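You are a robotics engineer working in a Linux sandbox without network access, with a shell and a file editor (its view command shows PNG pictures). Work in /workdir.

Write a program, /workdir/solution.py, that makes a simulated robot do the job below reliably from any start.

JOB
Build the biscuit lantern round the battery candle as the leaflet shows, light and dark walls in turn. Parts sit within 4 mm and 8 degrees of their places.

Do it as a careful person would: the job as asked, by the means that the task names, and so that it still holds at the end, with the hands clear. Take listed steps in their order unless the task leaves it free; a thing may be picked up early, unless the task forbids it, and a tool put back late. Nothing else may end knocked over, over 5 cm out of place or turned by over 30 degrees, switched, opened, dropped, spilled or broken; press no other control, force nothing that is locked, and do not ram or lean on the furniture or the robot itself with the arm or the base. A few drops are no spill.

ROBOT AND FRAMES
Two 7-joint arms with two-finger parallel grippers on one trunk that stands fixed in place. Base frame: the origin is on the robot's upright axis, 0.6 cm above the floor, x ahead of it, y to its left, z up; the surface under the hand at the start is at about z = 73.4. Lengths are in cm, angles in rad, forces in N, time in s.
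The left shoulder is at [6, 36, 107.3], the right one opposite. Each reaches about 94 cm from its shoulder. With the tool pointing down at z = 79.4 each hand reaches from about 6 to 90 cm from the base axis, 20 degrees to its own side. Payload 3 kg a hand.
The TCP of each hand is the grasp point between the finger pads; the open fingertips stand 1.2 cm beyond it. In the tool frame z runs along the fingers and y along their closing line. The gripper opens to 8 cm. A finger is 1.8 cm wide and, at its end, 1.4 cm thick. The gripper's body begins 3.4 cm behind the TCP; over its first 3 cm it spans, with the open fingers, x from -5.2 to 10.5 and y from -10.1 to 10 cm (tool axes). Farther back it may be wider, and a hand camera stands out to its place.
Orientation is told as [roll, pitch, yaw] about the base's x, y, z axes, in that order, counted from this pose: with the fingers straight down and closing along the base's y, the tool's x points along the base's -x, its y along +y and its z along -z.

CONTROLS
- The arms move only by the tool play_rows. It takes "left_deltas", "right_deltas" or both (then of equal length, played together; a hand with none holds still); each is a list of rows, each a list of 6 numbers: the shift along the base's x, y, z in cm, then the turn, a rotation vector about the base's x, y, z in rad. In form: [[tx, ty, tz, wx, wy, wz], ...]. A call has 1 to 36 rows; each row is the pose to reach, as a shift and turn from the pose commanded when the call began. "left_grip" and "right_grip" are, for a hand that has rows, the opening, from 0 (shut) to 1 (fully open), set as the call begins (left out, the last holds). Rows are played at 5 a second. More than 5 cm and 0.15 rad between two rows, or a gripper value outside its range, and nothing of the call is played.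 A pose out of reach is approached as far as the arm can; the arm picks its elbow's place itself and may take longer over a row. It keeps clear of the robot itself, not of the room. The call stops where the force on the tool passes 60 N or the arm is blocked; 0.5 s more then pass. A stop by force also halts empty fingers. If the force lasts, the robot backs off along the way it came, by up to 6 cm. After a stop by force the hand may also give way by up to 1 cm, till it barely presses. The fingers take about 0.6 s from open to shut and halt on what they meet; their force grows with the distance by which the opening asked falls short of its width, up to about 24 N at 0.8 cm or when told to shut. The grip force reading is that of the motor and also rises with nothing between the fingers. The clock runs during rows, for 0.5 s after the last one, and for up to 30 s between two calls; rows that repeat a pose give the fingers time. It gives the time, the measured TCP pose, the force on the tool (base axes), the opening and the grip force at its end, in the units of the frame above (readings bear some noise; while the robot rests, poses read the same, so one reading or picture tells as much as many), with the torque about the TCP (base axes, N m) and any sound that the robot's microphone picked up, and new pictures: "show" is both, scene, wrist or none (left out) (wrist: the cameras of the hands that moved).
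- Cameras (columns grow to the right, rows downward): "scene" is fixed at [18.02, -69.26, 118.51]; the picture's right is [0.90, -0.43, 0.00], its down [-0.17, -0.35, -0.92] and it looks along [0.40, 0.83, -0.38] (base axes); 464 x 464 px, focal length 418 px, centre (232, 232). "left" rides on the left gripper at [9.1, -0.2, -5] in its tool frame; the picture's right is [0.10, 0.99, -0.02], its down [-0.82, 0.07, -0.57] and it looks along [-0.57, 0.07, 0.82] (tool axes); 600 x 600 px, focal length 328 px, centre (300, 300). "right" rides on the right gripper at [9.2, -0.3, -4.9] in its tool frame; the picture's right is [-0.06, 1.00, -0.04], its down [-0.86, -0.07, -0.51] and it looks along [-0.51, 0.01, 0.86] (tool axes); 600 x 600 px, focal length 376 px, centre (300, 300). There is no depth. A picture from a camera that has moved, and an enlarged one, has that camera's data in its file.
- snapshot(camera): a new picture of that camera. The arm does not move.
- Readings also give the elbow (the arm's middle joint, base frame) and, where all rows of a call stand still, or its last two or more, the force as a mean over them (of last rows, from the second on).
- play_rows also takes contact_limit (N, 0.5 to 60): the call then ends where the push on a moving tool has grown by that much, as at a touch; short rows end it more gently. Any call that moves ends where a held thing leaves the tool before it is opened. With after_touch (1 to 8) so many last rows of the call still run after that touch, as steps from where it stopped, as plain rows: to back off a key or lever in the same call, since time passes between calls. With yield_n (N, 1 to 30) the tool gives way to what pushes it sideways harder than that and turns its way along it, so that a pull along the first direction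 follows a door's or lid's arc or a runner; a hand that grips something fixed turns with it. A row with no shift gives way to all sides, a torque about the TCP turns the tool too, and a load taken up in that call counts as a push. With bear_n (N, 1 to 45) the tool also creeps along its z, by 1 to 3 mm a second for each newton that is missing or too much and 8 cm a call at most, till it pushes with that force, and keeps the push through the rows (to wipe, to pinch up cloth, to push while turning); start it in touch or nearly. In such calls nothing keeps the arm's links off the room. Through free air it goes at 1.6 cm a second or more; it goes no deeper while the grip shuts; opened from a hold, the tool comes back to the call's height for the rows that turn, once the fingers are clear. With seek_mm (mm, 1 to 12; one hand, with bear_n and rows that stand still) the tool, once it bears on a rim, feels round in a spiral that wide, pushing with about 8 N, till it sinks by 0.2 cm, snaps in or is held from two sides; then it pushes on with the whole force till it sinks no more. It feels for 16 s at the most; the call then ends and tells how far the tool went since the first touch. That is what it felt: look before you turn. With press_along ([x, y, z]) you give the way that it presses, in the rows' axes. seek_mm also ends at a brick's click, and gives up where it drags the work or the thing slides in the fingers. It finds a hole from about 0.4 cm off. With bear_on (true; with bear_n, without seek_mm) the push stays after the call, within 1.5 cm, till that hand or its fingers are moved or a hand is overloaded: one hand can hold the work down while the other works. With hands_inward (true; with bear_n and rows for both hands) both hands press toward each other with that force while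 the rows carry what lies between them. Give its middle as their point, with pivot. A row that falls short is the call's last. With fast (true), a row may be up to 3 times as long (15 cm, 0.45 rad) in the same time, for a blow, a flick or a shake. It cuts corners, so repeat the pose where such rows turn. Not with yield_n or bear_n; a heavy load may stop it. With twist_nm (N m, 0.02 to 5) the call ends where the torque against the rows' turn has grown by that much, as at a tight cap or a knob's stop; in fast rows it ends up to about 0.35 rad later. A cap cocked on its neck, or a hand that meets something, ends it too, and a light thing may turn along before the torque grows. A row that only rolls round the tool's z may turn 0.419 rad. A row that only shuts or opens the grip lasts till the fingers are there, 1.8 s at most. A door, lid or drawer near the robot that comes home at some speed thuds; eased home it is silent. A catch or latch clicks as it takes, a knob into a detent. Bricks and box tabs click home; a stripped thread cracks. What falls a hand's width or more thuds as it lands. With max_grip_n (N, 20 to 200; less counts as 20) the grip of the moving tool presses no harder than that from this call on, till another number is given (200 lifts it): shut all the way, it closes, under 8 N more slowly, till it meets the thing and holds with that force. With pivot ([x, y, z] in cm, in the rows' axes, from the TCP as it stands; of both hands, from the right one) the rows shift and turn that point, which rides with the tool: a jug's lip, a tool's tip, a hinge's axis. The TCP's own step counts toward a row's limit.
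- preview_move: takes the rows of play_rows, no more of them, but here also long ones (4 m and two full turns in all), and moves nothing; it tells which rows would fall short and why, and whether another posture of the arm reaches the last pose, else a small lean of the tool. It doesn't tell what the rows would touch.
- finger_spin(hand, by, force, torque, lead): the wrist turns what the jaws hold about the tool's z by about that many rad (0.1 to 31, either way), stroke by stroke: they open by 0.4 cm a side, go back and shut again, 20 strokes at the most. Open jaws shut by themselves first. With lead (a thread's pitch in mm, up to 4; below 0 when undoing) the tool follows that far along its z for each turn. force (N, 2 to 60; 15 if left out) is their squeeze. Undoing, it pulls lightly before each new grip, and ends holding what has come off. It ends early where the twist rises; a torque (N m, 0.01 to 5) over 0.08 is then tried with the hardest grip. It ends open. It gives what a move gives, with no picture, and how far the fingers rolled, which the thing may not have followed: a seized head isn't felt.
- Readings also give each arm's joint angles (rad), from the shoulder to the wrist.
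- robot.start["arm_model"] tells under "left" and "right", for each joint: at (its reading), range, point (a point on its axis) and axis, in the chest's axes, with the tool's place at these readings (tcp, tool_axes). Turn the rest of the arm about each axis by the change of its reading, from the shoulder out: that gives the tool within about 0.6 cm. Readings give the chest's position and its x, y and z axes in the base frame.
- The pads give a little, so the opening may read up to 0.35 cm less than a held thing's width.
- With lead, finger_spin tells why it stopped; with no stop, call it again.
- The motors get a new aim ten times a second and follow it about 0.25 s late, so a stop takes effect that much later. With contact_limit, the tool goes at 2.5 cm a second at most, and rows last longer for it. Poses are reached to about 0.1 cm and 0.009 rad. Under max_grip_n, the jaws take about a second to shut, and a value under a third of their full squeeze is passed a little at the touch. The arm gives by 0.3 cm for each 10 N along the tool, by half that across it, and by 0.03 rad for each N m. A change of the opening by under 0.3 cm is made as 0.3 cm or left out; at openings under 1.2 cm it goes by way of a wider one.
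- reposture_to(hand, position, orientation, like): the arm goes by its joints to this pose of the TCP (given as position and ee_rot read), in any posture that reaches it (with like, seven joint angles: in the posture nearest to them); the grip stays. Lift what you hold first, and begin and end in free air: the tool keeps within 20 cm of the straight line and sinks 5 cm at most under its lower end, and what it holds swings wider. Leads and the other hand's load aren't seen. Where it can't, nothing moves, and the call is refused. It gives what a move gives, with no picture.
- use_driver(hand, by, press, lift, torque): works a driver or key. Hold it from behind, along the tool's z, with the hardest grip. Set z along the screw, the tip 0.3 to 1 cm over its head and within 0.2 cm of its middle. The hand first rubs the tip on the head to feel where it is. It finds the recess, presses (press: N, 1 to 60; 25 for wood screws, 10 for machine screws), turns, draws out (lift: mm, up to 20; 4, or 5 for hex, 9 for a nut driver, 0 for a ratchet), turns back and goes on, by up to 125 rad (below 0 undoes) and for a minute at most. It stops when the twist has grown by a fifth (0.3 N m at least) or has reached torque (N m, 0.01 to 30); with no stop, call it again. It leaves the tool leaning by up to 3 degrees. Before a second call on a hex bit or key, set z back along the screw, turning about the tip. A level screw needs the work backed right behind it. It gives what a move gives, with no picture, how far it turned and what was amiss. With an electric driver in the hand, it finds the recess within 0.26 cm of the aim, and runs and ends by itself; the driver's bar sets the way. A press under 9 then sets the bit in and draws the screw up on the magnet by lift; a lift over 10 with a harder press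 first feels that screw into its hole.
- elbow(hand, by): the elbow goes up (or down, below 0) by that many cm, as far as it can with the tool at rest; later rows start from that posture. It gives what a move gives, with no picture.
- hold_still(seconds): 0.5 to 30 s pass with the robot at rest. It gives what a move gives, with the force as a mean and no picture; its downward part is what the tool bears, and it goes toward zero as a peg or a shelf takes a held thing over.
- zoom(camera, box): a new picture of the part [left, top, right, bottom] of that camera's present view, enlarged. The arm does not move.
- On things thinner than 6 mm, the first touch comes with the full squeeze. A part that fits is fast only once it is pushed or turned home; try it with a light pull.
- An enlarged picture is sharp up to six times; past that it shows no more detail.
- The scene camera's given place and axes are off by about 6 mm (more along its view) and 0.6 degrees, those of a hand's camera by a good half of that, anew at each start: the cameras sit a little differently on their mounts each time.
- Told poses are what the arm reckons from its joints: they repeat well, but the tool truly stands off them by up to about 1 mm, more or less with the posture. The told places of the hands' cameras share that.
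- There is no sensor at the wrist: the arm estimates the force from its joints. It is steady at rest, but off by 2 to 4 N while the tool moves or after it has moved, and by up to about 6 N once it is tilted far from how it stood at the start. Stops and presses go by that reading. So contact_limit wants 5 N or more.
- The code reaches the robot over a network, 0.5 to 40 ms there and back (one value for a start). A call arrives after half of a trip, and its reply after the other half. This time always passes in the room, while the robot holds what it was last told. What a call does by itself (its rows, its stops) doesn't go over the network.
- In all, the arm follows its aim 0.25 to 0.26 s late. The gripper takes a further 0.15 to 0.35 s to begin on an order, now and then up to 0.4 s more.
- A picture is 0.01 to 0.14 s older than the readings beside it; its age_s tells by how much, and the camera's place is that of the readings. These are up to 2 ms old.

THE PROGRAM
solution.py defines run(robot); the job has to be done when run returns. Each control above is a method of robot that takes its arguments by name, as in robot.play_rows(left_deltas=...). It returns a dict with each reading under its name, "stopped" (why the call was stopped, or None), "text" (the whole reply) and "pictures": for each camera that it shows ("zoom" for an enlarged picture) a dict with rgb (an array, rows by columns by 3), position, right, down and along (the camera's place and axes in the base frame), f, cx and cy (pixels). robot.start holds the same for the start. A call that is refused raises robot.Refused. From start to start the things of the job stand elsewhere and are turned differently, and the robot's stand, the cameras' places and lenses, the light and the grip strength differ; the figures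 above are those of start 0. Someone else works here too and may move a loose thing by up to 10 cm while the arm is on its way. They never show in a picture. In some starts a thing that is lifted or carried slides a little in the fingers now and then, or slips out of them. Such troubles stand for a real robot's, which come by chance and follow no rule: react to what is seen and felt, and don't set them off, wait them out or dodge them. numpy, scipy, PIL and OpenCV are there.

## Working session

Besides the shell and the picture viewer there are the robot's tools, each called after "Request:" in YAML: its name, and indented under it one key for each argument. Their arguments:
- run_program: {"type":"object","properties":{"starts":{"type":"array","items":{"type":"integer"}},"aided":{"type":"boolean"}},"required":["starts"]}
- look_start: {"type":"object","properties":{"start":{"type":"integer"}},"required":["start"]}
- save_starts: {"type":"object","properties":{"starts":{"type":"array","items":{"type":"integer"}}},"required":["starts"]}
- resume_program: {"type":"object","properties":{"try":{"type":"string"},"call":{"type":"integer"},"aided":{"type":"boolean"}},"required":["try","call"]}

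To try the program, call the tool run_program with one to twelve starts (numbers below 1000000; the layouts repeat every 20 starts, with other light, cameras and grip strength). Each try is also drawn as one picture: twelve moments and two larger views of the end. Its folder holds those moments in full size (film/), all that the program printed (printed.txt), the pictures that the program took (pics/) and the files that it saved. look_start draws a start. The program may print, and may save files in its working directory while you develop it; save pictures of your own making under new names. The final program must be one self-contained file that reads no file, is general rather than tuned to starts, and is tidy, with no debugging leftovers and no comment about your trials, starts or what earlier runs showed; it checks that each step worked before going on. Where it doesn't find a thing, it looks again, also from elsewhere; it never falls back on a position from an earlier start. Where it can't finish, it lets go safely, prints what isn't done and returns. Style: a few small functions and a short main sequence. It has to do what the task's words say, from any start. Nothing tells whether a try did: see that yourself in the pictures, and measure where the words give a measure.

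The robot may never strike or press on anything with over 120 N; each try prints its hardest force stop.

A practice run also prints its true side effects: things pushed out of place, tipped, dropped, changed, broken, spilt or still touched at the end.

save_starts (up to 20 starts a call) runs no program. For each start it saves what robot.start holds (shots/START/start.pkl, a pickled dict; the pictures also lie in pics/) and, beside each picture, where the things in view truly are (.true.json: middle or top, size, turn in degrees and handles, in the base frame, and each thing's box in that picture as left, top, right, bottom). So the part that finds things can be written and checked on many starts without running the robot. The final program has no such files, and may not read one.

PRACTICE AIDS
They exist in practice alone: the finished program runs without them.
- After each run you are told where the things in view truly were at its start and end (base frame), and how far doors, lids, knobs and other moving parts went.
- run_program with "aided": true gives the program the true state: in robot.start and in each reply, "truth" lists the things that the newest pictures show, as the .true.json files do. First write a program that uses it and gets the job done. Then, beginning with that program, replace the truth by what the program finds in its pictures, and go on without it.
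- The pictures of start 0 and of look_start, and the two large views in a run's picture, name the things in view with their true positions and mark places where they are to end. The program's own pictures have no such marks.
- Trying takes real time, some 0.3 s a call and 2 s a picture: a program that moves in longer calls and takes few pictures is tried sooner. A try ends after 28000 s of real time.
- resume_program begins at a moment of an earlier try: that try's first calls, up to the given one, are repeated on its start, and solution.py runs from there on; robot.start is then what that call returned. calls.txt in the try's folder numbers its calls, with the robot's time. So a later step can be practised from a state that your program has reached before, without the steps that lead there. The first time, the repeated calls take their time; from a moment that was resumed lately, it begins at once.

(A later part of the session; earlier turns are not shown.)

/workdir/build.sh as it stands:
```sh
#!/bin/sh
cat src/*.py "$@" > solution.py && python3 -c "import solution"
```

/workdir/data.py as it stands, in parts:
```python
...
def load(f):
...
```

Request:
run_program:
  starts: [860,861,862,863,864,865,866,867,868,869]

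```text
start 860: the program ran to its end; ended at 1085 s after 740 calls; force stops 0; side effects: none; picture: runs/029_start860/film.png
truly, at the start (base frame, cm): battery candle middle [51.1, -8.3, 76.4], turned 148.0 degrees; star wall middle [61.9, 33.8, 79.0], turned -96.0 degrees; arch wall middle [55.2, 32.7, 79.0], turned -93.0 degrees; star wall middle [70.6, 23.1, 79.0], turned -93.0 degrees; arch wall middle [52.6, 22.8, 79.0], turned 103.0 degrees; star wall middle [69.7, 34.0, 79.0], turned 82.0 degrees; arch wall middle [60.7, 21.3, 79.0], turned -75.0 degrees; lantern roof middle [69.7, -16.0, 77.9], turned -80.0 degrees; large ring biscuit middle [47.8, 8.9, 75.3], turned 8.0 degrees; small ring biscuit middle [42.5, -19.8, 74.9], turned -103.0 degrees; meringue dome middle [77.4, 0.8, 75.7], turned 79.0 degrees; crescent topper middle [46.1, -17.2, 77.7], turned 38.0 degrees; cookie pack middle [68.5, -31.1, 75.2], turned -93.0 degrees; cookie pack middle [52.2, -31.3, 75.2], turned -82.0 degrees; lantern base middle [64.3, 7.3, 76.1], turned -93.0 degrees; wooden parts board middle [62.3, 7.4, 74.7], turned -93.0 degrees
truly, at the end (base frame, cm): battery candle middle [64.3, 7.3, 78.3], turned -166.0 degrees; star wall middle [66.6, 3.0, 80.9], turned -153.0 degrees; arch wall middle [61.7, 3.2, 80.9], turned -33.0 degrees; star wall middle [59.5, 7.5, 80.9], turned -93.0 degrees; arch wall middle [62.1, 11.6, 80.9], turned -153.0 degrees; star wall middle [66.9, 11.3, 80.9], turned -33.0 degrees; arch wall middle [69.1, 7.0, 80.9], turned -93.0 degrees; lantern roof middle [64.3, 7.4, 87.9], turned -33.0 degrees; large ring biscuit middle [64.3, 7.3, 86.7], turned 24.0 degrees; small ring biscuit middle [64.3, 7.4, 88.0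], turned 120.0 degrees; meringue dome middle [64.3, 7.4, 89.7], turned 33.0 degrees; crescent topper middle [64.3, 7.4, 91.9], turned 87.0 degrees; cookie pack middle [45.8, -40.9, 75.2], turned -89.0 degrees; brown carton left bottom flap middle [43.7, -56.2, 74.5], turned to 0.0 degrees (shut 90.0, open 0.0); cookie pack middle [57.6, -41.8, 75.2], turned -87.0 degrees; cookie pack middle [52.2, -31.3, 75.2], turned -82.0 degrees
truly, parts that move: brown carton left bottom flap turns from 90 (shut) to 0 (open) degrees: 0 at the start, 0 to 0 on the way, 0 at the end
The lantern is built.

start 861: the program ran to its end; ended at 936 s after 617 calls; force stops 0; side effects: none; picture: runs/029_start861/film.png
truly, at the start (base frame, cm): battery candle middle [79.8, 9.3, 77.7], turned -36.0 degrees; star wall middle [59.9, 33.1, 80.3], turned 85.0 degrees; arch wall middle [66.7, 43.7, 80.3], turned 85.0 degrees; star wall middle [63.7, 37.2, 80.3], turned 80.0 degrees; arch wall middle [55.3, 41.1, 80.3], turned 107.0 degrees; star wall middle [70.2, 44.2, 80.3], turned 81.0 degrees; arch wall middle [73.5, 35.8, 80.3], turned 94.0 degrees; lantern roof middle [79.9, -3.2, 79.2], turned -10.0 degrees; large ring biscuit middle [64.8, 1.9, 76.6], turned 51.0 degrees; small ring biscuit middle [52.5, 9.4, 76.6], turned 43.0 degrees; meringue dome middle [51.4, 15.8, 77.1], turned -40.0 degrees; crescent topper middle [54.9, -9.5, 79.0], turned -3.0 degrees; cookie pack middle [62.3, -18.0, 76.7], turned -96.0 degrees; cookie pack middle [55.3, -28.8, 77.3], turned -28.0 degrees; folded teal t-shirt middle [65.5, 68.3, 77.7], turned -85.0 degrees; folded teal t-shirt middle [66.2, 67.6, 75.7], turned -88.0 degrees
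truly, at the end (base frame, cm): battery candle middle [69.1, 19.3, 79.6], turned -67.0 degrees; star wall middle [71.7, 15.4, 82.2], turned 33.0 degrees; arch wall middle [66.9, 15.1, 82.2], turned -27.0 degrees; star wall middle [71.1, 23.6, 82.2], turned -26.0 degrees; arch wall middle [66.4, 23.3, 82.2], turned -146.0 degrees; star wall middle [64.3, 19.0, 82.2], turned 94.0 degrees; arch wall middle [73.8, 19.7, 82.2], turned 93.0 degrees; lantern roof middle [69.0, 19.4, 89.1], turned 34.0 degrees; large ring biscuit middle [69.0, 19.4, 87.9], turned 91.0 degrees; small ring biscuit middle [69.0, 19.4, 89.2], turned 75.0 degrees; meringue dome middle [69.0, 19.4, 90.9], turned -10.0 degrees; crescent topper middle [69.0, 19.4, 93.0], turned -86.0 degrees; brown carton back bottom flap middle [51.2, -56.9, 76.1], turned to 0.0 degrees (shut 90.0, open 0.0); brown carton front bottom flap middle [57.6, -43.3, 75.2], turned to 0.0 degrees (shut 90.0, open 0.0); cookie pack middle [55.3, -28.8, 77.3], turned -28.0 degrees; brown carton left bottom flap middle [59.4, -40.3, 75.8], turned to 0.0 degrees (shut 90.0, open 0.0)
truly, parts that move: brown carton back bottom flap turns from 90 (shut) to 0 (open) degrees: 0 at the start, 0 to 0 on the way, 0 at the end; brown carton front bottom flap turns from 90 (shut) to 0 (open) degrees: 0 at the start, 0 to 0 on the way, 0 at the end; brown carton left bottom flap turns from 90 (shut) to 0 (open) degrees: 0 at the start, 0 to 0 on the way, 0 at the end
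Trouble: the large ring has moved
The lantern is built.

start 862: the program ran to its end; ended at 988 s after 678 calls; force stops 0; side effects: none; picture: runs/029_start862/film.png
truly, at the start (base frame, cm): battery candle middle [50.8, -0.6, 76.8], turned -138.0 degrees; star wall middle [67.8, 16.3, 79.5], turned -98.0 degrees; arch wall middle [62.4, 23.8, 79.5], turned 86.0 degrees; star wall middle [61.7, 15.1, 79.5], turned 86.0 degrees; arch wall middle [54.4, 24.4, 79.5], turned -94.0 degrees; star wall middle [52.1, 14.9, 79.5], turned 91.0 degrees; arch wall middle [68.4, 24.8, 79.5], turned 85.0 degrees; lantern roof middle [67.4, -24.7, 78.4], turned 53.0 degrees; large ring biscuit middle [50.8, -19.3, 75.7], turned 56.0 degrees; small ring biscuit middle [44.5, -11.4, 75.7], turned -120.0 degrees; meringue dome middle [45.8, 18.6, 76.2], turned 38.0 degrees; crescent topper middle [46.7, -28.3, 78.1], turned -103.0 degrees; lantern base middle [63.1, -1.2, 76.6], turned -94.0 degrees; wooden parts board middle [61.1, -1.1, 75.2], turned -94.0 degrees; cookie pack middle [67.4, -39.5, 75.5], turned -112.0 degrees; cookie pack middle [45.6, -39.1, 75.5], turned -69.0 degrees
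truly, at the end (base frame, cm): battery candle middle [63.1, -1.2, 78.7], turned -108.0 degrees; star wall middle [58.3, -0.8, 81.4], turned -95.0 degrees; arch wall middle [67.9, -1.5, 81.4], turned 86.0 degrees; star wall middle [65.2, -5.5, 81.4], turned -155.0 degrees; arch wall middle [60.4, -5.1, 81.4], turned -34.0 degrees; star wall middle [65.8, 2.8, 81.4], turned 146.0 degrees; arch wall middle [61.0, 3.2, 81.4], turned -155.0 degrees; lantern roof middle [63.1, -1.2, 88.3], turned 87.0 degrees; large ring biscuit middle [63.1, -1.2, 87.1], turned 53.0 degrees; small ring biscuit middle [63.2, -1.3, 88.4], turned -133.0 degrees; meringue dome middle [63.0, -1.2, 90.1], turned 54.0 degrees; crescent topper middle [63.1, -1.3, 92.3], turned -93.0 degrees; cookie pack middle [42.7, -50.1, 76.4], turned 67.0 degrees; cookie pack middle [45.6, -39.1, 75.5], turned -69.0 degrees; cookie pack middle [60.7, -49.7, 75.5], turned -106.0 degrees; brown carton left bottom flap middle [44.0, -63.5, 74.9], turned to 0.0 degrees (shut 90.0, open 0.0)
truly, parts that move: brown carton left bottom flap turns from 90 (shut) to 0 (open) degrees: 0 at the start, 0 to 0 on the way, 0 at the end
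Trouble: the crescent has slipped out of the fingers
The lantern is built.

start 863: the program ran to its end; ended at 184 s after 108 calls; force stops 0; side effects: lantern candle is still touched; picture: runs/029_start863/film.png
truly, at the start (base frame, cm): battery candle middle [38.3, 35.5, 77.3], turned -114.0 degrees; star wall middle [43.0, 40.4, 79.9], turned 101.0 degrees; arch wall middle [44.3, 33.2, 79.9], turned -96.0 degrees; star wall middle [53.2, 40.7, 79.9], turned 96.0 degrees; arch wall middle [51.6, 31.4, 79.9], turned -100.0 degrees; star wall middle [63.0, 41.1, 79.9], turned 102.0 degrees; arch wall middle [59.2, 33.3, 79.9], turned 95.0 degrees; lantern roof middle [70.0, -7.4, 78.9], turned 63.0 degrees; large ring biscuit middle [71.5, 17.9, 76.2], turned 153.0 degrees; small ring biscuit middle [40.6, 2.4, 76.2], turned 42.0 degrees; meringue dome middle [45.2, 2.9, 76.7], turned 99.0 degrees; crescent topper middle [47.3, -8.9, 78.6], turned -103.0 degrees; lantern base middle [58.4, 16.2, 77.1], turned -84.0 degrees; folded teal t-shirt middle [52.5, 65.0, 77.3], turned -82.0 degrees; folded teal t-shirt middle [53.2, 64.3, 75.3], turned -85.0 degrees; wooden parts board middle [56.4, 16.0, 75.7], turned -84.0 degrees
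truly, at the end (base frame, cm): battery candle middle [42.2, 44.0, 106.7], turned 33.0 degrees; star wall middle [43.0, 40.4, 79.9], turned 101.0 degrees; arch wall middle [44.3, 33.2, 79.9], turned -96.0 degrees; star wall middle [53.2, 40.7, 79.9], turned 96.0 degrees; arch wall middle [51.6, 31.4, 79.9], turned -100.0 degrees; star wall middle [63.0, 41.1, 79.9], turned 102.0 degrees; arch wall middle [59.2, 33.3, 79.9], turned 95.0 degrees; lantern roof middle [70.0, -7.4, 78.9], turned 63.0 degrees; large ring biscuit middle [71.5, 17.9, 76.2], turned 153.0 degrees; small ring biscuit middle [40.6, 2.4, 76.2], turned 42.0 degrees; meringue dome middle [45.2, 2.9, 76.7], turned 99.0 degrees; crescent topper middle [47.3, -8.9, 78.6], turned -103.0 degrees; cookie pack middle [49.3, -35.2, 76.3], turned -88.0 degrees; brown carton left bottom flap middle [50.9, -48.5, 75.4], turned to 0.0 degrees (shut 90.0, open 0.0); brown carton front bottom flap middle [50.9, -52.0, 74.8], turned to 0.0 degrees (shut 90.0, open 0.0); brown carton left wall middle [59.4, -47.5, 75.4], turned to 2.0 degrees (shut 90.0, open 0.0)
truly, parts that move: brown carton left wall turns from 90 (shut) to 0 (open) degrees: 2 at the start, 2 to 2 on the way, 2 at the end; brown carton left bottom flap turns from 90 (shut) to 0 (open) degrees: 0 at the start, 0 to 0 on the way, 0 at the end; brown carton front bottom flap turns from 90 (shut) to 0 (open) degrees: 0 at the start, 0 to 0 on the way, 0 at the end
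Trouble: the left arm stopped: it fell short
Trouble: the left arm stopped: it fell short
Trouble: the left arm stopped: it fell short
Trouble: the left arm stopped: it fell short
Trouble: the left arm stopped: it fell short
Trouble: the left arm stopped: it fell short
Trouble: the left arm stopped: it fell short
Trouble: the left arm stopped: it fell short
Trouble: the left arm stopped: it fell short
Trouble: the left arm stopped: it fell short
Trouble: the left arm stopped: it fell short
Trouble: the left arm stopped: it fell short
Trouble: the left arm stopped: it fell short
Not done: candle, star wall, star wall, star wall, arch wall, arch wall, arch wall, roof, large ring, small ring, dome, crescent.

start 864: the program ran to its end; ended at 977 s after 659 calls; force stops 0; side effects: none; picture: runs/029_start864/film.png
truly, at the start (base frame, cm): battery candle middle [59.8, 13.4, 76.2], turned -151.0 degrees; star wall middle [54.8, 15.5, 78.6], turned -109.0 degrees; arch wall middle [64.3, 15.4, 78.6], turned -95.0 degrees; star wall middle [62.4, 22.9, 78.6], turned -110.0 degrees; arch wall middle [55.6, 25.5, 78.6], turned -92.0 degrees; star wall middle [72.3, 22.9, 78.6], turned 85.0 degrees; arch wall middle [69.1, 14.7, 78.6], turned 79.0 degrees; lantern roof middle [71.9, -20.4, 77.6], turned 151.0 degrees; large ring biscuit middle [49.9, -30.3, 74.1], turned -81.0 degrees; small ring biscuit middle [46.9, -17.0, 75.2], turned -74.0 degrees; meringue dome middle [50.3, 11.9, 75.6], turned -101.0 degrees; crescent topper middle [50.6, -20.3, 77.4], turned -174.0 degrees; cookie pack middle [53.5, -38.9, 75.4], turned -99.0 degrees; lantern base middle [65.3, 0.2, 76.0], turned -95.0 degrees; wooden parts board middle [63.4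, 0.4, 74.7], turned -95.0 degrees; cookie pack middle [68.9, -37.0, 75.4], turned -104.0 degrees
truly, at the end (base frame, cm): battery candle middle [65.3, 0.2, 77.9], turned -178.0 degrees; star wall middle [60.8, 0.6, 80.4], turned -95.0 degrees; arch wall middle [63.4, 4.3, 80.4], turned 25.0 degrees; star wall middle [67.8, 3.8, 80.4], turned 146.0 degrees; arch wall middle [62.8, -3.5, 80.4], turned -35.0 degrees; star wall middle [67.2, -3.9, 80.4], turned -155.0 degrees; arch wall middle [69.8, -0.2, 80.4], turned 86.0 degrees; lantern roof middle [65.3, 0.3, 86.9], turned 145.0 degrees; large ring biscuit middle [65.2, 0.3, 85.7], turned -128.0 degrees; small ring biscuit middle [65.3, 0.3, 86.9], turned -43.0 degrees; meringue dome middle [65.2, 0.3, 88.6], turned -71.0 degrees; crescent topper middle [65.3, 0.2, 90.5], turned -96.0 degrees; cookie pack middle [46.8, -47.4, 76.3], turned 88.0 degrees; cookie pack middle [53.5, -38.9, 75.4], turned -99.0 degrees; cookie pack middle [58.7, -48.4, 75.4], turned -97.0 degrees; brown carton left bottom flap middle [45.6, -61.8, 74.5], turned to 0.0 degrees (shut 90.0, open 0.0)
truly, parts that move: brown carton left wall turns from 90 (shut) to 0 (open) degrees: 2 at the start, 2 to 2 on the way, 2 at the end; brown carton left bottom flap turns from 90 (shut) to 0 (open) degrees: 0 at the start, 0 to 0 on the way, 0 at the end
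The lantern is built.

start 865: the program ran to its end; ended at 908 s after 610 calls; force stops 0; side effects: none; picture: runs/029_start865/film.png
truly, at the start (base frame, cm): battery candle middle [46.0, -0.4, 75.6], turned -87.0 degrees; star wall middle [55.4, 23.2, 78.7], turned 104.0 degrees; arch wall middle [63.2, 24.6, 78.7], turned 100.0 degrees; star wall middle [72.5, 15.4, 78.7], turned -93.0 degrees; arch wall middle [63.2, 14.6, 78.7], turned 103.0 degrees; star wall middle [74.3, 23.4, 78.7], turned 89.0 degrees; arch wall middle [57.2, 16.3, 78.7], turned -93.0 degrees; lantern roof middle [71.3, -18.3, 77.7], turned -86.0 degrees; large ring biscuit middle [55.6, -29.3, 75.0], turned 58.0 degrees; small ring biscuit middle [47.2, -11.6, 75.1], turned 99.0 degrees; meringue dome middle [50.8, 26.3, 75.6], turned -88.0 degrees; crescent topper middle [49.3, -25.9, 77.4], turned 60.0 degrees; cookie pack middle [55.7, -37.5, 78.0], turned -99.0 degrees; lantern base middle [66.4, 0.3, 75.9], turned -93.0 degrees; wooden parts board middle [64.4, 0.4, 74.6], turned -93.0 degrees; folded teal t-shirt middle [68.7, 49.3, 76.3], turned -92.0 degrees
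truly, at the end (base frame, cm): battery candle middle [66.4, 0.3, 78.0], turned -25.0 degrees; star wall middle [68.8, 4.1, 80.5], turned 147.0 degrees; arch wall middle [63.9, -3.7, 80.5], turned 147.0 degrees; star wall middle [61.8, 0.5, 80.5], turned -93.0 degrees; arch wall middle [64.2, 4.3, 80.5], turned -154.0 degrees; star wall middle [68.4, -3.9, 80.5], turned -153.0 degrees; arch wall middle [70.9, 0.0, 80.5], turned -93.0 degrees; lantern roof middle [66.3, 0.2, 87.2], turned -93.0 degrees; large ring biscuit middle [66.3, 0.2, 86.0], turned -28.0 degrees; small ring biscuit middle [66.3, 0.3, 87.3], turned 98.0 degrees; meringue dome middle [66.3, 0.2, 88.9], turned -164.0 degrees; crescent topper middle [66.4, 0.2, 91.0], turned 87.0 degrees; cookie pack middle [55.7, -37.5, 78.0], turned -99.0 degrees; cookie pack middle [48.0, -48.9, 75.1], turned -86.0 degrees; cookie pack middle [61.1, -48.5, 75.1], turned -95.0 degrees; brown carton left bottom flap middle [48.3, -62.3, 74.4], turned to 0.0 degrees (shut 90.0, open 0.0)
truly, parts that move: brown carton left bottom flap turns from 90 (shut) to 0 (open) degrees: 0 at the start, 0 to 0 on the way, 0 at the end
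The lantern is built.

start 866: the program ran to its end; ended at 909 s after 610 calls; force stops 0; side effects: none; picture: runs/029_start866/film.png
truly, at the start (base frame, cm): battery candle middle [82.7, -4.1, 77.6], turned 45.0 degrees; star wall middle [65.1, 9.9, 80.1], turned 93.0 degrees; arch wall middle [57.1, 20.0, 80.1], turned 85.0 degrees; star wall middle [74.3, 12.6, 80.1], turned -89.0 degrees; arch wall middle [57.1, 12.3, 80.1], turned 96.0 degrees; star wall middle [71.8, 20.5, 80.1], turned 92.0 degrees; arch wall middle [66.5, 20.8, 80.1], turned -89.0 degrees; lantern roof middle [77.5, -29.4, 79.0], turned 10.0 degrees; large ring biscuit middle [84.4, -14.7, 76.5], turned -75.0 degrees; small ring biscuit middle [50.8, -25.0, 76.2], turned 101.0 degrees; meringue dome middle [72.5, -17.4, 77.0], turned -114.0 degrees; crescent topper middle [54.3, -29.2, 78.8], turned 87.0 degrees; cookie pack middle [61.6, -41.6, 76.5], turned -101.0 degrees; cookie pack middle [55.0, -53.3, 76.5], turned -85.0 degrees; folded teal t-shirt middle [67.8, 46.2, 77.7], turned -87.0 degrees; lantern base middle [69.5, -2.9, 77.3], turned -89.0 degrees
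truly, at the end (base frame, cm): battery candle middle [69.6, -2.8, 79.4], turned 60.0 degrees; star wall middle [72.0, -6.8, 81.9], turned -148.0 degrees; arch wall middle [74.2, -2.7, 81.9], turned 92.0 degrees; star wall middle [65.0, -3.0, 81.9], turned -88.0 degrees; arch wall middle [67.2, 1.0, 81.9], turned -148.0 degrees; star wall middle [71.8, 1.1, 81.9], turned 153.0 degrees; arch wall middle [67.4, -6.8, 81.9], turned -28.0 degrees; lantern roof middle [69.5, -2.8, 88.5], turned 91.0 degrees; large ring biscuit middle [69.6, -2.7, 87.3], turned -62.0 degrees; small ring biscuit middle [69.6, -2.8, 88.6], turned 121.0 degrees; meringue dome middle [69.5, -2.7, 90.2], turned -174.0 degrees; crescent topper middle [69.5, -2.8, 92.3], turned -88.0 degrees; cookie pack middle [55.0, -53.3, 76.5], turned -85.0 degrees; cookie pack middle [61.6, -41.6, 76.5], turned -101.0 degrees; folded teal t-shirt middle [67.8, 46.2, 77.7], turned -87.0 degrees; cookie pack middle [67.3, -52.1, 77.6], turned 140.0 degrees
The lantern is built.

start 867: the program ran to its end; ended at 1025 s after 726 calls; force stops 0; side effects: none; picture: runs/029_start867/film.png
truly, at the start (base frame, cm): battery candle middle [55.1, -11.1, 76.0], turned -64.0 degrees; star wall middle [56.0, 36.5, 78.5], turned 98.0 degrees; arch wall middle [45.4, 29.6, 78.5], turned -81.0 degrees; star wall middle [59.7, 28.8, 78.5], turned -96.0 degrees; arch wall middle [46.8, 36.6, 78.5], turned -84.0 degrees; star wall middle [59.4, 36.8, 78.5], turned 93.0 degrees; arch wall middle [54.8, 30.9, 78.5], turned -82.0 degrees; lantern roof middle [69.3, -10.5, 77.4], turned 49.0 degrees; large ring biscuit middle [41.2, -0.2, 74.7], turned -79.0 degrees; small ring biscuit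 middle [71.9, 6.7, 75.0], turned -11.0 degrees; meringue dome middle [47.4, 22.3, 75.4], turned 103.0 degrees; crescent topper middle [45.1, -12.9, 77.2], turned -38.0 degrees; cookie pack middle [68.1, -25.7, 75.0], turned -95.0 degrees; cookie pack middle [62.3, -35.0, 75.0], turned -92.0 degrees; cookie pack middle [48.2, -25.9, 75.0], turned -91.0 degrees; cookie pack middle [79.1, -33.4, 76.0], turned 168.0 degrees
truly, at the end (base frame, cm): star wall middle [61.4, 10.7, 80.2], turned -144.0 degrees; arch wall middle [63.2, 14.9, 80.2], turned -84.0 degrees; star wall middle [60.5, 18.5, 80.2], turned -24.0 degrees; arch wall middle [56.9, 10.3, 80.2], turned -24.0 degrees; star wall middle [54.3, 13.9, 80.2], turned 96.0 degrees; arch wall middle [56.2, 18.0, 80.2], turned 36.0 degrees; lantern roof middle [58.7, 14.4, 86.7], turned 157.0 degrees; large ring biscuit middle [58.7, 14.5, 85.6], turned -28.0 degrees; small ring biscuit middle [58.7, 14.4, 86.8], turned -57.0 degrees; meringue dome middle [58.8, 14.4, 88.4], turned 148.0 degrees; crescent topper middle [58.6, 14.5, 90.4], turned 95.0 degrees; cookie pack middle [50.5, -34.8, 76.0], turned 90.0 degrees; brown carton left bottom flap middle [54.2, -47.6, 74.3], turned to 0.0 degrees (shut 90.0, open 0.0); brown carton front bottom flap middle [53.7, -51.1, 73.6], turned to 0.0 degrees (shut 90.0, open 0.0); cookie pack middle [48.2, -25.9, 75.0], turned -91.0 degrees; folded teal t-shirt middle [53.5, 63.2, 76.2], turned -83.0 degrees
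truly, parts that move: brown carton left bottom flap turns from 90 (shut) to 0 (open) degrees: 0 at the start, 0 to 0 on the way, 0 at the end; brown carton front bottom flap turns from 90 (shut) to 0 (open) degrees: 0 at the start, 0 to 0 on the way, 0 at the end
The lantern is built.

start 868: the program ran to its end; ended at 1022 s after 685 calls; force stops 0; side effects: none; picture: runs/029_start868/film.png
truly, at the start (base frame, cm): battery candle middle [85.4, 26.0, 77.0], turned 62.0 degrees; star wall middle [61.4, 33.4, 79.6], turned -105.0 degrees; arch wall middle [69.9, 29.3, 79.6], turned -81.0 degrees; star wall middle [72.7, 40.2, 79.6], turned -84.0 degrees; arch wall middle [77.0, 33.0, 79.6], turned 81.0 degrees; star wall middle [79.0, 40.3, 79.6], turned 91.0 degrees; arch wall middle [65.2, 39.7, 79.6], turned -86.0 degrees; lantern roof middle [76.3, -3.1, 78.5], turned 146.0 degrees; large ring biscuit middle [55.8, 29.5, 76.0], turned -175.0 degrees; small ring biscuit middle [64.0, -9.5, 76.0], turned 118.0 degrees; meringue dome middle [59.3, 39.3, 76.4], turned 84.0 degrees; crescent topper middle [60.4, -7.4, 78.3], turned 90.0 degrees; cookie pack middle [65.0, -21.6, 76.0], turned -87.0 degrees; wooden parts board middle [72.2, 15.9, 75.4], turned -89.0 degrees; lantern base middle [74.2, 16.0, 76.8], turned -89.0 degrees; cookie pack middle [59.4, -34.6, 76.0], turned -90.0 degrees
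truly, at the end (base frame, cm): battery candle middle [74.2, 15.9, 78.9], turned 16.0 degrees; star wall middle [69.5, 15.9, 81.4], turned 91.0 degrees; arch wall middle [78.8, 16.1, 81.4], turned -89.0 degrees; star wall middle [76.6, 11.9, 81.4], turned 31.0 degrees; arch wall middle [71.8, 19.9, 81.4], turned 31.0 degrees; star wall middle [76.4, 20.0, 81.4], turned -29.0 degrees; arch wall middle [71.9, 11.9, 81.4], turned -29.0 degrees; lantern roof middle [74.1, 15.9, 88.2], turned 151.0 degrees; large ring biscuit middle [74.1, 15.8, 87.0], turned 166.0 degrees; small ring biscuit middle [74.1, 15.8, 88.3], turned 134.0 degrees; meringue dome middle [74.1, 15.8, 90.0], turned 56.0 degrees; crescent topper middle [74.2, 16.0, 92.0], turned 91.0 degrees; cookie pack middle [59.4, -34.6, 76.0], turned -90.0 degrees; brown carton left bottom flap middle [61.0, -47.8, 75.2], turned to 0.0 degrees (shut 90.0, open 0.0); brown carton front bottom flap middle [60.7, -51.3, 74.5], turned to 0.0 degrees (shut 90.0, open 0.0); brown carton left wall middle [69.5, -47.6, 75.2], turned to 2.0 degrees (shut 90.0, open 0.0)
truly, parts that move: brown carton left wall turns from 90 (shut) to 0 (open) degrees: 2 at the start, 2 to 2 on the way, 2 at the end; brown carton left bottom flap turns from 90 (shut) to 0 (open) degrees: 0 at the start, 0 to 0 on the way, 0 at the end; brown carton back bottom flap turns from 90 (shut) to 0 (open) degrees: 0 at the start, 0 to 0 on the way, 0 at the end; brown carton front bottom flap turns from 90 (shut) to 0 (open) degrees: 0 at the start, 0 to 0 on the way, 0 at the end
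The lantern is built.

start 869: the program ran to its end; ended at 1103 s after 783 calls; force stops 0; side effects: none; picture: runs/029_start869/film.png
truly, at the start (base frame, cm): battery candle middle [79.3, 9.7, 77.3], turned 106.0 degrees; star wall middle [64.1, 28.5, 79.8], turned 74.0 degrees; arch wall middle [55.9, 28.5, 79.8], turned 66.0 degrees; star wall middle [62.5, 18.6, 79.8], turned 95.0 degrees; arch wall middle [56.8, 18.7, 79.8], turned 84.0 degrees; star wall middle [70.4, 26.0, 79.8], turned 77.0 degrees; arch wall middle [70.0, 17.1, 79.8], turned 93.0 degrees; lantern roof middle [69.7, -20.5, 78.8], turned -104.0 degrees; large ring biscuit middle [49.7, 10.3, 76.3], turned 170.0 degrees; small ring biscuit middle [45.4, -9.7, 76.3], turned -138.0 degrees; meringue dome middle [80.5, 1.0, 76.3], turned 93.0 degrees; crescent topper middle [47.6, -22.2, 78.5], turned -102.0 degrees; cookie pack middle [65.6, -36.4, 78.9], turned -89.0 degrees; lantern base middle [65.0, 2.5, 77.1], turned -96.0 degrees; leaflet middle [93.6, -13.9, 87.8], turned -90.0 degrees; wooden parts board middle [63.2, 2.7, 75.8], turned -96.0 degrees
truly, at the end (base frame, cm): battery candle middle [65.0, 2.4, 79.1], turned 47.0 degrees; star wall middle [67.7, 6.1, 81.6], turned -36.0 degrees; arch wall middle [62.3, -1.2, 81.6], turned -36.0 degrees; star wall middle [60.5, 2.9, 81.6], turned 84.0 degrees; arch wall middle [63.2, 6.6, 81.6], turned -157.0 degrees; star wall middle [66.9, -1.7, 81.6], turned 24.0 degrees; arch wall middle [69.5, 1.9, 81.6], turned 84.0 degrees; lantern roof middle [65.0, 2.5, 88.2], turned -96.0 degrees; large ring biscuit middle [65.0, 2.4, 87.0], turned 159.0 degrees; small ring biscuit middle [65.1, 2.5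, 88.2], turned -140.0 degrees; meringue dome middle [65.0, 2.5, 89.9], turned 111.0 degrees; crescent topper middle [65.0, 2.5, 91.9], turned -96.0 degrees; cookie pack middle [45.4, -43.1, 76.4], turned -104.0 degrees; cookie pack middle [46.2, -34.5, 76.4], turned -106.0 degrees; cookie pack middle [56.8, -47.6, 76.4], turned -93.0 degrees; brown carton left bottom flap middle [43.9, -59.1, 75.6], turned to 0.0 degrees (shut 90.0, open 0.0)
truly, parts that move: brown carton left bottom flap turns from 90 (shut) to 0 (open) degrees: 0 at the start, 0 to 0 on the way, 0 at the end
The lantern is built.
```

View /workdir/runs/029_start863/film.png

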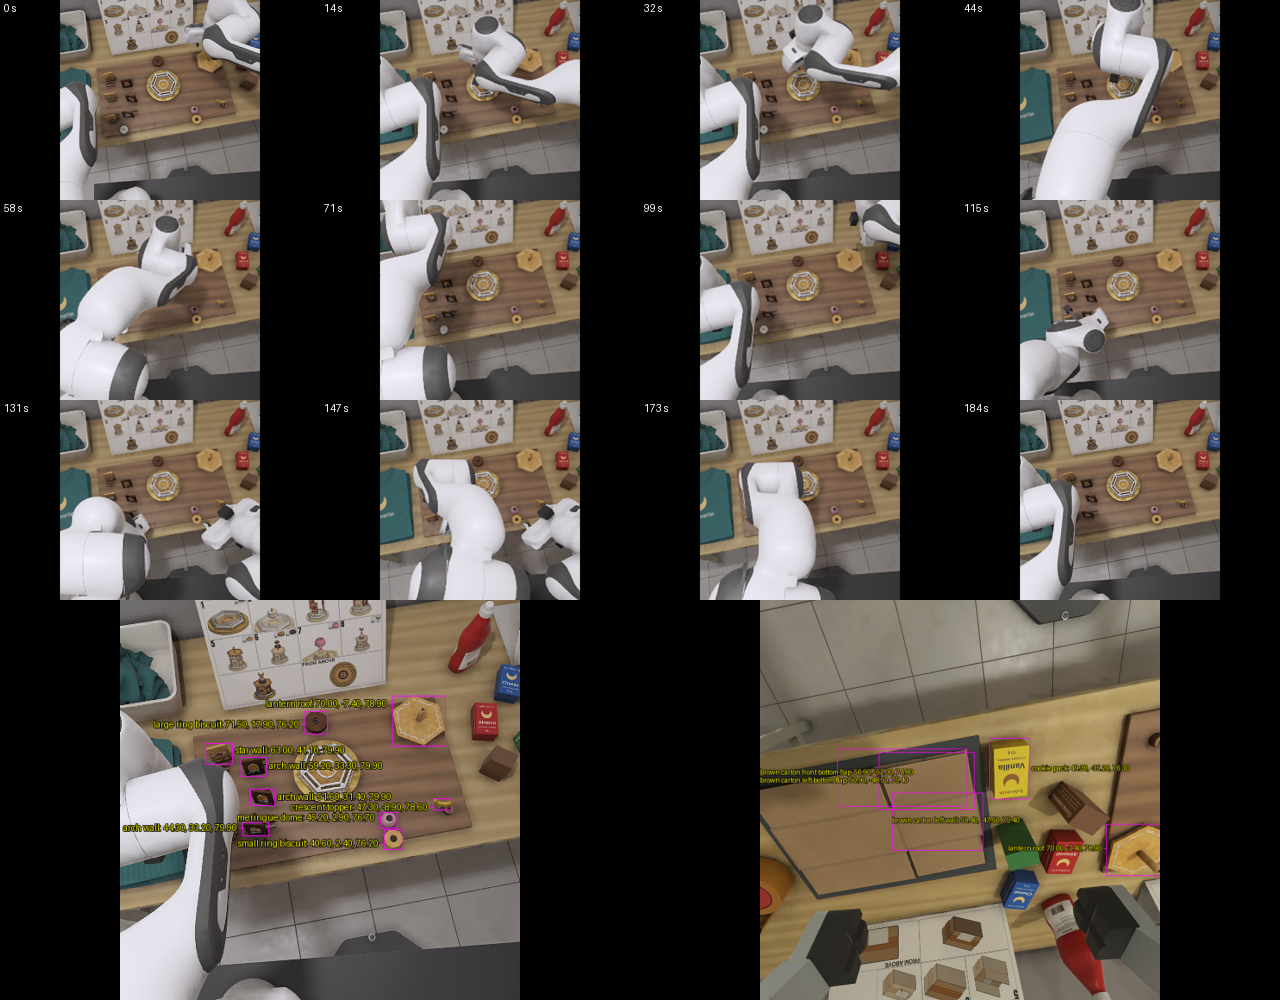

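```bash
cd /workdir && tail -45 runs/029_start863/calls.txt | cut -c1-330; cat dev/log.py; ls runs/029_start863
```

```text
64 125.5 s play_rows
65 126.7 s play_rows
66 127.9 s play_rows
67 128.9 s hold_still
68 129.9 s hold_still
69 130.9 s hold_still
70 131.9 s hold_still
71 133.1 s play_rows
72 134.3 s play_rows
73 135.5 s play_rows
74 136.5 s hold_still
75 137.5 s hold_still
76 138.5 s hold_still
77 139.5 s hold_still
78 141.0 s play_rows
79 145.4 s play_rows
80 146.5 s play_rows
81 147.3 s play_rows
82 150.4 s play_rows
83 151.7 s play_rows
84 152.8 s play_rows
85 154.2 s play_rows
86 155.3 s play_rows
87 156.7 s play_rows
88 157.8 s play_rows
89 159.2 s play_rows
90 160.2 s play_rows
91 161.5 s play_rows
92 162.4 s play_rows
93 163.8 s play_rows
94 164.8 s play_rows
95 166.1 s play_rows
96 167.1 s play_rows
97 168.4 s play_rows
98 169.5 s play_rows
99 170.9 s play_rows
100 171.8 s play_rows
101 173.2 s play_rows
102 174.2 s play_rows
103 175.5 s play_rows
104 176.6 s play_rows
105 178.0 s play_rows
106 178.7 s play_rows
107 179.4 s play_rows
108 184.0 s reposture_to


# ======== development harness
import pickle,time,traceback
np.set_printoptions(precision=2,suppress=True,linewidth=200)
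_J=[];_o=[None];_T=[0];_n=[0];_R=[];_V=[];_last=[None];_np=[0]
def L(*a): print(f'{_T[0]:6.1f} c{_n[0]}',*a,file=_o[0],flush=True)
def tw(T): x=twist_of(T);return '['+' '.join(f'{v:.2f}' for v in x[:3])+' | '+' '.join(f'{v:.1f}' for v in np.degrees(x[3:]))+']'
class Spy:
    def __init__(s,r): s.r=r;s.start=r.start;s.Refused=r.Refused
    def __getattr__(s,n):
        def f(**k):
            d=getattr(s.r,n)(**k);_n[0]+=1;_T[0]=d.get('time_s',_T[0])
            if 'time_s' in d: _last[0]=d
            snd=[l for l in d['text'].split('\n') if 'sound' in l.lower() or 'thud' in l.lower()]
            if max(d.get('left_finger_force',0),d.get('right_finger_force',0))>6.5 and max(_J[-1][4]['left_finger_force'],_J[-1][4]['right_finger_force'])<6.5: L('SQUEEZE',[d[a+b] for a in('left','right') for b in('_finger_gap','_finger_force')])
            if 'time_s' in d: _J.append((_n[0],d['time_s'],n,{q:v for q,v in k.items() if 'deltas' not in q},{q:v for q,v in d.items() if q[:4] in('left','righ')}))
            if n=='reposture_to': L('REPOSTURE',k['hand'],_J[-2][4][k['hand']+'_joint angles'],d[k['hand']+'_joint angles'],d['stopped'])
            if snd: L('SOUND',snd)
            return d
        return f
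def wrap(owner,name,after=None,before=None):
    get=(lambda:owner[name]) if isinstance(owner,dict) else (lambda:getattr(owner,name));f=get()
    def g(*a,**k):
        b=before(*a,**k) if before else None
        r=f(*a,**k)
        if after: after(r,b,*a,**k)
        return r
    if isinstance(owner,dict): owner[name]=g
    else: setattr(owner,name,g)
G=globals();_fits=[]
def _pic(v,b,arm,*a):
    v.id=len(_V);_V.append(dict(call=_n[0],side=arm.side,pose=v.pose,f=v.f,cx=v.centre[0]+.5,cy=v.centre[1]+.5,white=v.white,screens=[s.astype(np.float32) for s in v.screens],jpg=cv2.imencode('.jpg',v.rgb[...,::-1].astype(np.uint8),[1,97,cv2.IMWRITE_JPEG_SAMPLING_FACTOR,cv2.IMWRITE_JPEG_SAMPLING_FACTOR_444])[1]))
wrap(Arm,'picture',_pic)
wrap(G,'fit',lambda r,b,*a,**k:_fits.append(r))
wrap(G,'likeness',lambda r,b,kind,shape,pose,*a:_fits.append((pose,r)))
def _rb(bench,t,*a,**k): _fits.clear();return t.pose,[(x.kind,x.pose) for x in bench.without(t)]
def _ra(r,b,bench,t,views,give,*a,**k):
    if t not in bench.without(): return
    pose=_fits[-1][0];q=max(f[1] for f in _fits[:-1])
    _R.append(dict(kind=t.kind,before=b[0],after=pose,others=b[1],views=[v.id for v in views],give=give,r=r,q=q))
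    d=frame(t.shape.middle);D=np.eye(4);D[:3,:3]=pose[:3,:3]@b[0][:3,:3].T;D[:3,3]=(pose@d-b[0]@d)[:3,3]
    L(f'   fit#{len(_R)-1} {t.kind} q{q:.2f} col{_fits[-1][1]:.2f} n{len(_fits)-1}',tw(D),'' if r else 'FAIL')
wrap(Bench,'refit',_ra,_rb)
def _play(r,b,arm,goals,pace,gap=None,**k):
    if r or k: L('  play',arm.side,k,'miss',tw(inv(goals[-1])@arm.pose),'gap',arm.gap,arm.squeeze,'F',np.array(_last[0][arm.side+'_wrist_force']),r or '')
    if r: L('  TEXT',[l for l in _last[0]['text'].split('\n') if l[:5] not in('left_','time_','chest') and l[:6]!='right_'],arm.split(arm.pose),_last[0][arm.side+'_joint angles'])
wrap(Arm,'play_once',_play)
def _plan(r,b,bench,part,site,*a):
    if not r: return L('plan',part.kind,None,f'{time.process_time()-b:.1f}s')
    c,arm,tool,seat=r;L('plan',part.kind,f'cost {c:.2f}',arm.side,arm.split(tool),arm.split(site.bearer.pose@seat@inv(part.pose)@tool),f'{time.process_time()-b:.1f}s')
wrap(G,'plan',_plan,lambda *a:time.process_time())
def _det(r,b,bench,views,guesses):
    _R.append(dict(kind='survey',views=[v.id for v in views],others=[(x.kind,x.pose) for x in bench.without()],built=[(x.kind,x.pose) for x in bench.built],known=b[0],guesses=b[1]))
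    L(f'survey#{len(_R)-1}',[(p.kind[:5],*p.middle.round(1).tolist(),int(np.degrees(np.arccos(min(1,p.pose[2,2]))))) for p in bench.loose[len(b[0]):]]+[(len(views),)],'MISSING' if bench.missing() else '',bench.missing())
wrap(Bench,'detect',_det,lambda b,v,g:([(x.kind,x.pose) for x in b.loose],[(x.kind,x.pose) for x in g]))
wrap(G,'level_outlines',lambda r,b,views,m:(_R.append(dict(kind='scan',views=[v.id for v in views],target=m,points=r.astype(np.float32))),L(f'scan#{len(_R)-1}',len(r))))
wrap(G,'upside_down',lambda r,b,*a:L('UPSIDE_DOWN',r))
wrap(G,'locate',lambda r,b,bench,arm,*a,**k:L('  slip',tw(arm.hold@inv(b))),lambda bench,arm,*a,**k:arm.hold)
wrap(G,'seated',lambda r,b,bench,arm,part,site,seat:L('SEATED' if r else 'NOT SEATED',part.kind,tw(inv(site.bearer.pose@seat)@part.pose)))
wrap(Arm,'feel',lambda r,b,arm,*a:L('  feel',arm.gap,round(r,1)))
wrap(Arm,'pinch',lambda r,b,arm,w,once:L('PINCH',f'{w:.2f}',arm.gap,arm.squeeze,r,f'{_T[0]-b:.0f}s'),lambda *a,**k:_T[0])
_B=[]
wrap(Bench,'__init__',lambda r,b,s,*a:(_B.append(s),L('base',tw(s.board),s.scale,[a.white for a in s.arms])))
wrap(Trouble,'__init__',lambda r,b,s,*a:L('TROUBLE',*a))
_run=run
def run(robot):
    _o[0]=open('log.txt','w');t0=time.time()
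    try: _run(Spy(robot))
    except Exception: print(traceback.format_exc()[-900:])
    pickle.dump(dict(J=_J,R=_R,V=_V,s=_B[0].scale if _B else 1,board=_B[0].board if _B else None),open('log.pkl','wb'))
    L('real',time.time()-t0,'cpu',time.process_time())
calls.txt
film
film.png
pics
printed.txt
solution.py
```

```bash
cd /workdir && cat > dev/peek.py <<'E'

def run(robot):
    print(robot.start["text"])
    r=robot.preview_move(left_deltas=[[0,0,2,0,0,0],[0,0,6,0,0,0],[0,0,10,0,0,0]]);print(r["text"])
    r=robot.play_rows(left_deltas=[[0,0,.5,0,0,0],[0,0,1,0,0,0],[0,0,1.5,0,0,0],[0,0,2,0,0,0],[0,0,2,0,0,0]]);print(r["text"])
E
./build.sh dev/peek.py
```

```text
(no output)
```

Request:
resume_program:
  try: "029_start863"
  call: 79

```text
start 863: the program ran to its end; ended at 147 s after 2 calls; force stops 0; side effects: lantern candle is still touched; picture: runs/030_start863/film.png
truly, at the start (base frame, cm): battery candle middle [38.3, 35.5, 77.3], turned -114.0 degrees; star wall middle [43.0, 40.4, 79.9], turned 101.0 degrees; arch wall middle [44.3, 33.2, 79.9], turned -96.0 degrees; star wall middle [53.2, 40.7, 79.9], turned 96.0 degrees; arch wall middle [51.6, 31.4, 79.9], turned -100.0 degrees; star wall middle [63.0, 41.1, 79.9], turned 102.0 degrees; arch wall middle [59.2, 33.3, 79.9], turned 95.0 degrees; lantern roof middle [70.0, -7.4, 78.9], turned 63.0 degrees; large ring biscuit middle [71.5, 17.9, 76.2], turned 153.0 degrees; small ring biscuit middle [40.6, 2.4, 76.2], turned 42.0 degrees; meringue dome middle [45.2, 2.9, 76.7], turned 99.0 degrees; crescent topper middle [47.3, -8.9, 78.6], turned -103.0 degrees; lantern base middle [58.4, 16.2, 77.1], turned -84.0 degrees; folded teal t-shirt middle [52.5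, 65.0, 77.3], turned -82.0 degrees; folded teal t-shirt middle [53.2, 64.3, 75.3], turned -85.0 degrees; wooden parts board middle [56.4, 16.0, 75.7], turned -84.0 degrees
truly, at the end (base frame, cm): battery candle middle [43.1, 30.5, 91.6], turned -81.0 degrees; star wall middle [43.0, 40.4, 79.9], turned 101.0 degrees; arch wall middle [44.3, 33.2, 79.9], turned -96.0 degrees; star wall middle [53.2, 40.7, 79.9], turned 96.0 degrees; arch wall middle [51.6, 31.4, 79.9], turned -100.0 degrees; star wall middle [63.0, 41.1, 79.9], turned 102.0 degrees; arch wall middle [59.2, 33.3, 79.9], turned 95.0 degrees; lantern roof middle [70.0, -7.4, 78.9], turned 63.0 degrees; large ring biscuit middle [71.5, 17.9, 76.2], turned 153.0 degrees; small ring biscuit middle [40.6, 2.4, 76.2], turned 42.0 degrees; meringue dome middle [45.2, 2.9, 76.7], turned 99.0 degrees; crescent topper middle [47.3, -8.9, 78.6], turned -103.0 degrees; wooden parts board middle [56.4, 16.0, 75.7], turned -84.0 degrees; lantern base middle [58.4, 16.2, 77.1], turned -84.0 degrees; folded teal t-shirt middle [52.5, 65.0, 77.3], turned -82.0 degrees; folded teal t-shirt middle [53.2, 64.3, 75.3], turned -85.0 degrees
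time_s: 145.4
left_position: [43.35, 30.62, 91.04]
left_ee_rot: [0.094, 0.277, -1.892]
left_wrist_force: [0.4, -0.4, 0.3]
left_moment: [0.1, 0.03, 0.03]
left_finger_gap: 3.53
left_finger_force: 3.4
left_joint angles: [1.403, 0.438, -1.253, 2.309, -2.859, -0.572, 1.215]
left_elbow: [16.3, 21.8, 134.81]
left hand out of reach, approached as far as the arm can: row 13 (row 13: joint 5, 6 at its end (1 is at the shoulder); short by 1.1 cm and 0.087 rad)
right_position: [34.79, 0.07, 104.4]
right_ee_rot: [-0.005, -0.7, 0.616]
right_wrist_force: [1.1, 1.4, -1.2]
right_moment: [-0.1, 0.25, 0.06]
right_finger_gap: 8.0
right_finger_force: 0.0
right_joint angles: [0.093, -0.572, 1.037, 2.756, 0.981, 0.136, -0.347]
right_elbow: [-8.21, -30.2, 136.1]
left joints allow a turn about the tool's z of: [4.712, -0.873]
chest position: [-0.01, 0.01, 107.3]
chest axes: [[1.0, 0.0, 0.0], [0.0, 1.0, 0.0], [0.0, 0.0, 1.0]]
left hand would fall short: row 1, 2, 3 (row 1: joint 5, 6 at its end (1 is at the shoulder); short by 0.9 cm and 0.017 rad; another posture of the arm reaches the last pose)
time_s: 146.5
left_position: [43.17, 30.57, 92.15]
left_ee_rot: [0.117, 0.271, -1.896]
left_wrist_force: [0.4, 0.8, -0.6]
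left_moment: [-0.02, -0.02, 0.04]
left_finger_gap: 3.53
left_finger_force: 2.9
left_joint angles: [1.478, 0.408, -1.328, 2.325, -2.876, -0.572, 1.22]
left_elbow: [15.29, 22.4, 135.49]
left hand out of reach, approached as far as the arm can: row 3 (row 3: joint 5, 6 at its end (1 is at the shoulder); short by 0.4 cm and 0.017 rad)
right_position: [34.77, 0.06, 104.4]
right_ee_rot: [-0.005, -0.7, 0.616]
right_wrist_force: [0.7, 1.5, -1.4]
right_moment: [-0.13, 0.2, 0.01]
right_finger_gap: 8.0
right_finger_force: 0.0
right_joint angles: [0.094, -0.572, 1.037, 2.758, 0.981, 0.136, -0.346]
right_elbow: [-8.21, -30.2, 136.1]
left joints allow a turn about the tool's z of: [4.712, -0.873]
chest position: [-0.01, -0.0, 107.3]
chest axes: [[1.0, 0.0, 0.0], [0.0, 1.0, 0.0001], [0.0, -0.0001, 1.0]]
```

```bash
cd /workdir && cat > t80.py <<'E'
import pickle,glob,numpy as np
np.set_printoptions(precision=2,suppress=True,linewidth=200)
for f in sorted(glob.glob('runs/02[0-9]_*/log.pkl')):
    try: J=pickle.load(open(f,'rb'))['J']
    except Exception as e: continue
    out=[]
    for side in 'left','right':
        q=np.array([j[4][side+'_joint angles'] for j in J]);p=np.array([j[4][side+'_position'] for j in J])
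        i=abs(q[:,4]).argmax()
        if abs(q[i,4])>1.6: out.append(f"{side} c{J[i][0]} n{(abs(q[:,4])>1.6).sum()} q{q[i]} p{p[i]}")
    if out: print(f[5:17],*out)
E
python3 t80.py; ls -d runs/02[0-8]_* | wc -l; ./build.sh dev/log.py
```

```text
020_start500 right c489 n26 q[ 0.2   0.39  0.15  2.53 -2.35  0.3  -0.44] p[ 42.39 -19.72  75.77]
020_start505 right c247 n26 q[ 0.44  1.01  0.66  1.77 -2.2   0.97 -0.91] p[47.23 20.53 75.87]
021_start503 left c63 n19 q[ 0.34  0.21 -0.31  2.76 -2.29  0.32 -0.2 ] p[38.35 35.48 78.02]
021_start600 right c616 n26 q[ 0.05  0.4   0.27  2.54 -2.29  0.33 -0.54] p[ 42.38 -19.8   75.77]
021_start602 left c300 n9 q[ 0.65  0.38 -0.07  2.38  2.37  0.67 -2.8 ] p[48.61  4.02 82.19]
021_start615 left c698 n27 q[ 0.19  0.85  0.64  1.81 -1.8   0.43  1.59] p[ 53.23 -14.95  81.9 ] right c772 n41 q[ 0.3   0.54  0.14  1.72 -2.86 -0.57  1.93] p[54.93 -6.81 90.79]
022_start703 left c63 n19 q[-0.45  0.24  0.42  2.72  2.73  0.27 -3.17] p[38.34 35.58 77.82]
022_start716 right c686 n6 q[ 0.26  0.81  0.45  1.79 -1.76  0.31  1.64] p[57.34 10.36 80.62]
022_start718 left c712 n9 q[ 0.1   1.29  0.75  1.23 -2.32 -0.02  1.38] p[ 63.48 -17.97  82.11] right c536 n12 q[ 0.75  0.55 -0.17  2.12  2.1   0.46 -2.46] p[55.78 -3.6  80.47]
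023_start720 left c94 n123 q[ 0.41 -0.01  0.03  2.5   1.98  1.34 -0.2 ] p[ 45.9   -0.68 107.26] right c90 n123 q[ 0.12 -0.04  0.28  2.57  2.08  1.4  -1.82] p[ 46.04  -1.45 107.27]
023_start722 left c260 n128 q[ 0.4  -0.02  0.04  2.48  1.93  1.3  -0.15] p[ 46.1   -0.62 107.31] right c169 n128 q[ 0.06 -0.02  0.38  2.48  1.92  1.31 -0.15] p[ 45.95   0.8  107.26]
023_start727 left c269 n132 q[ 0.4  -0.01  0.02  2.48  1.92  1.32 -0.16] p[ 46.    -0.56 107.28] right c97 n132 q[ 0.2  -0.03  0.24  2.48  1.92  1.27 -1.7 ] p[ 46.01   0.76 107.3 ]
023_start728 left c96 n138 q[ 0.21 -0.14  0.24  2.55  1.95  1.13 -0.1 ] p[ 46.02   1.46 107.31] right c100 n140 q[ 0.61 -0.02 -0.18  2.48  1.92  1.29 -1.72] p[ 46.03   0.61 107.31]
024_start740 right c580 n26 q[ 0.46  0.4  -0.08  2.5  -2.4   0.23 -0.57] p[ 42.37 -19.75  75.75]
024_start753 right c476 n42 q[ 0.28  0.58 -0.09  2.2  -1.98 -0.04 -0.7 ] p[ 52.75 -18.52  75.74]
024_start759 left c654 n31 q[ 0.98 -0.02 -0.55  2.48  1.9   1.29 -1.72] p[ 45.95  -0.76 107.28] right c658 n31 q[ 0.5  -0.04 -0.12  2.5   1.86  1.33 -0.14] p[ 45.97  -1.27 107.33]
025_start803 left c106 n17 q[ 0.13  0.24 -0.2   2.71 -2.23  0.16 -0.35] p[38.36 35.53 77.86]
025_start815 left c836 n4 q[-0.03  0.7   0.73  1.77 -1.67  0.7   1.74] p[67.86 -3.05 93.05]
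026_start824 right c528 n30 q[-0.85  0.36  0.96  2.01 -2.75 -0.57  2.07] p[ 54.99 -22.74 100.8 ]
027_start840 right c572 n24 q[ 0.45  0.4  -0.17  2.52 -1.84  0.08  1.94] p[ 42.48 -19.77  76.16]
027_start843 left c102 n19 q[-0.53  0.25  0.5   2.73  2.68  0.27 -3.18] p[38.21 35.52 77.91]
027_start849 left c100 n9 q[-0.03  0.52  0.45  2.48 -2.18  0.99 -0.35] p[51.95 22.34 77.11]
028_start852 left c782 n12 q[ 0.52  0.25 -0.01  2.21 -1.83  0.65  1.88] p[62.03 11.17 94.86]
028_start853 right c473 n17 q[ 0.02  0.57  0.17  2.25 -1.86  0.09 -0.94] p[ 52.62 -18.47  75.63]
028_start857 left c760 n8 q[ 1.05  0.72 -0.47  1.88  2.19  0.68 -2.3 ] p[61.06 -6.42 83.61]
85
```

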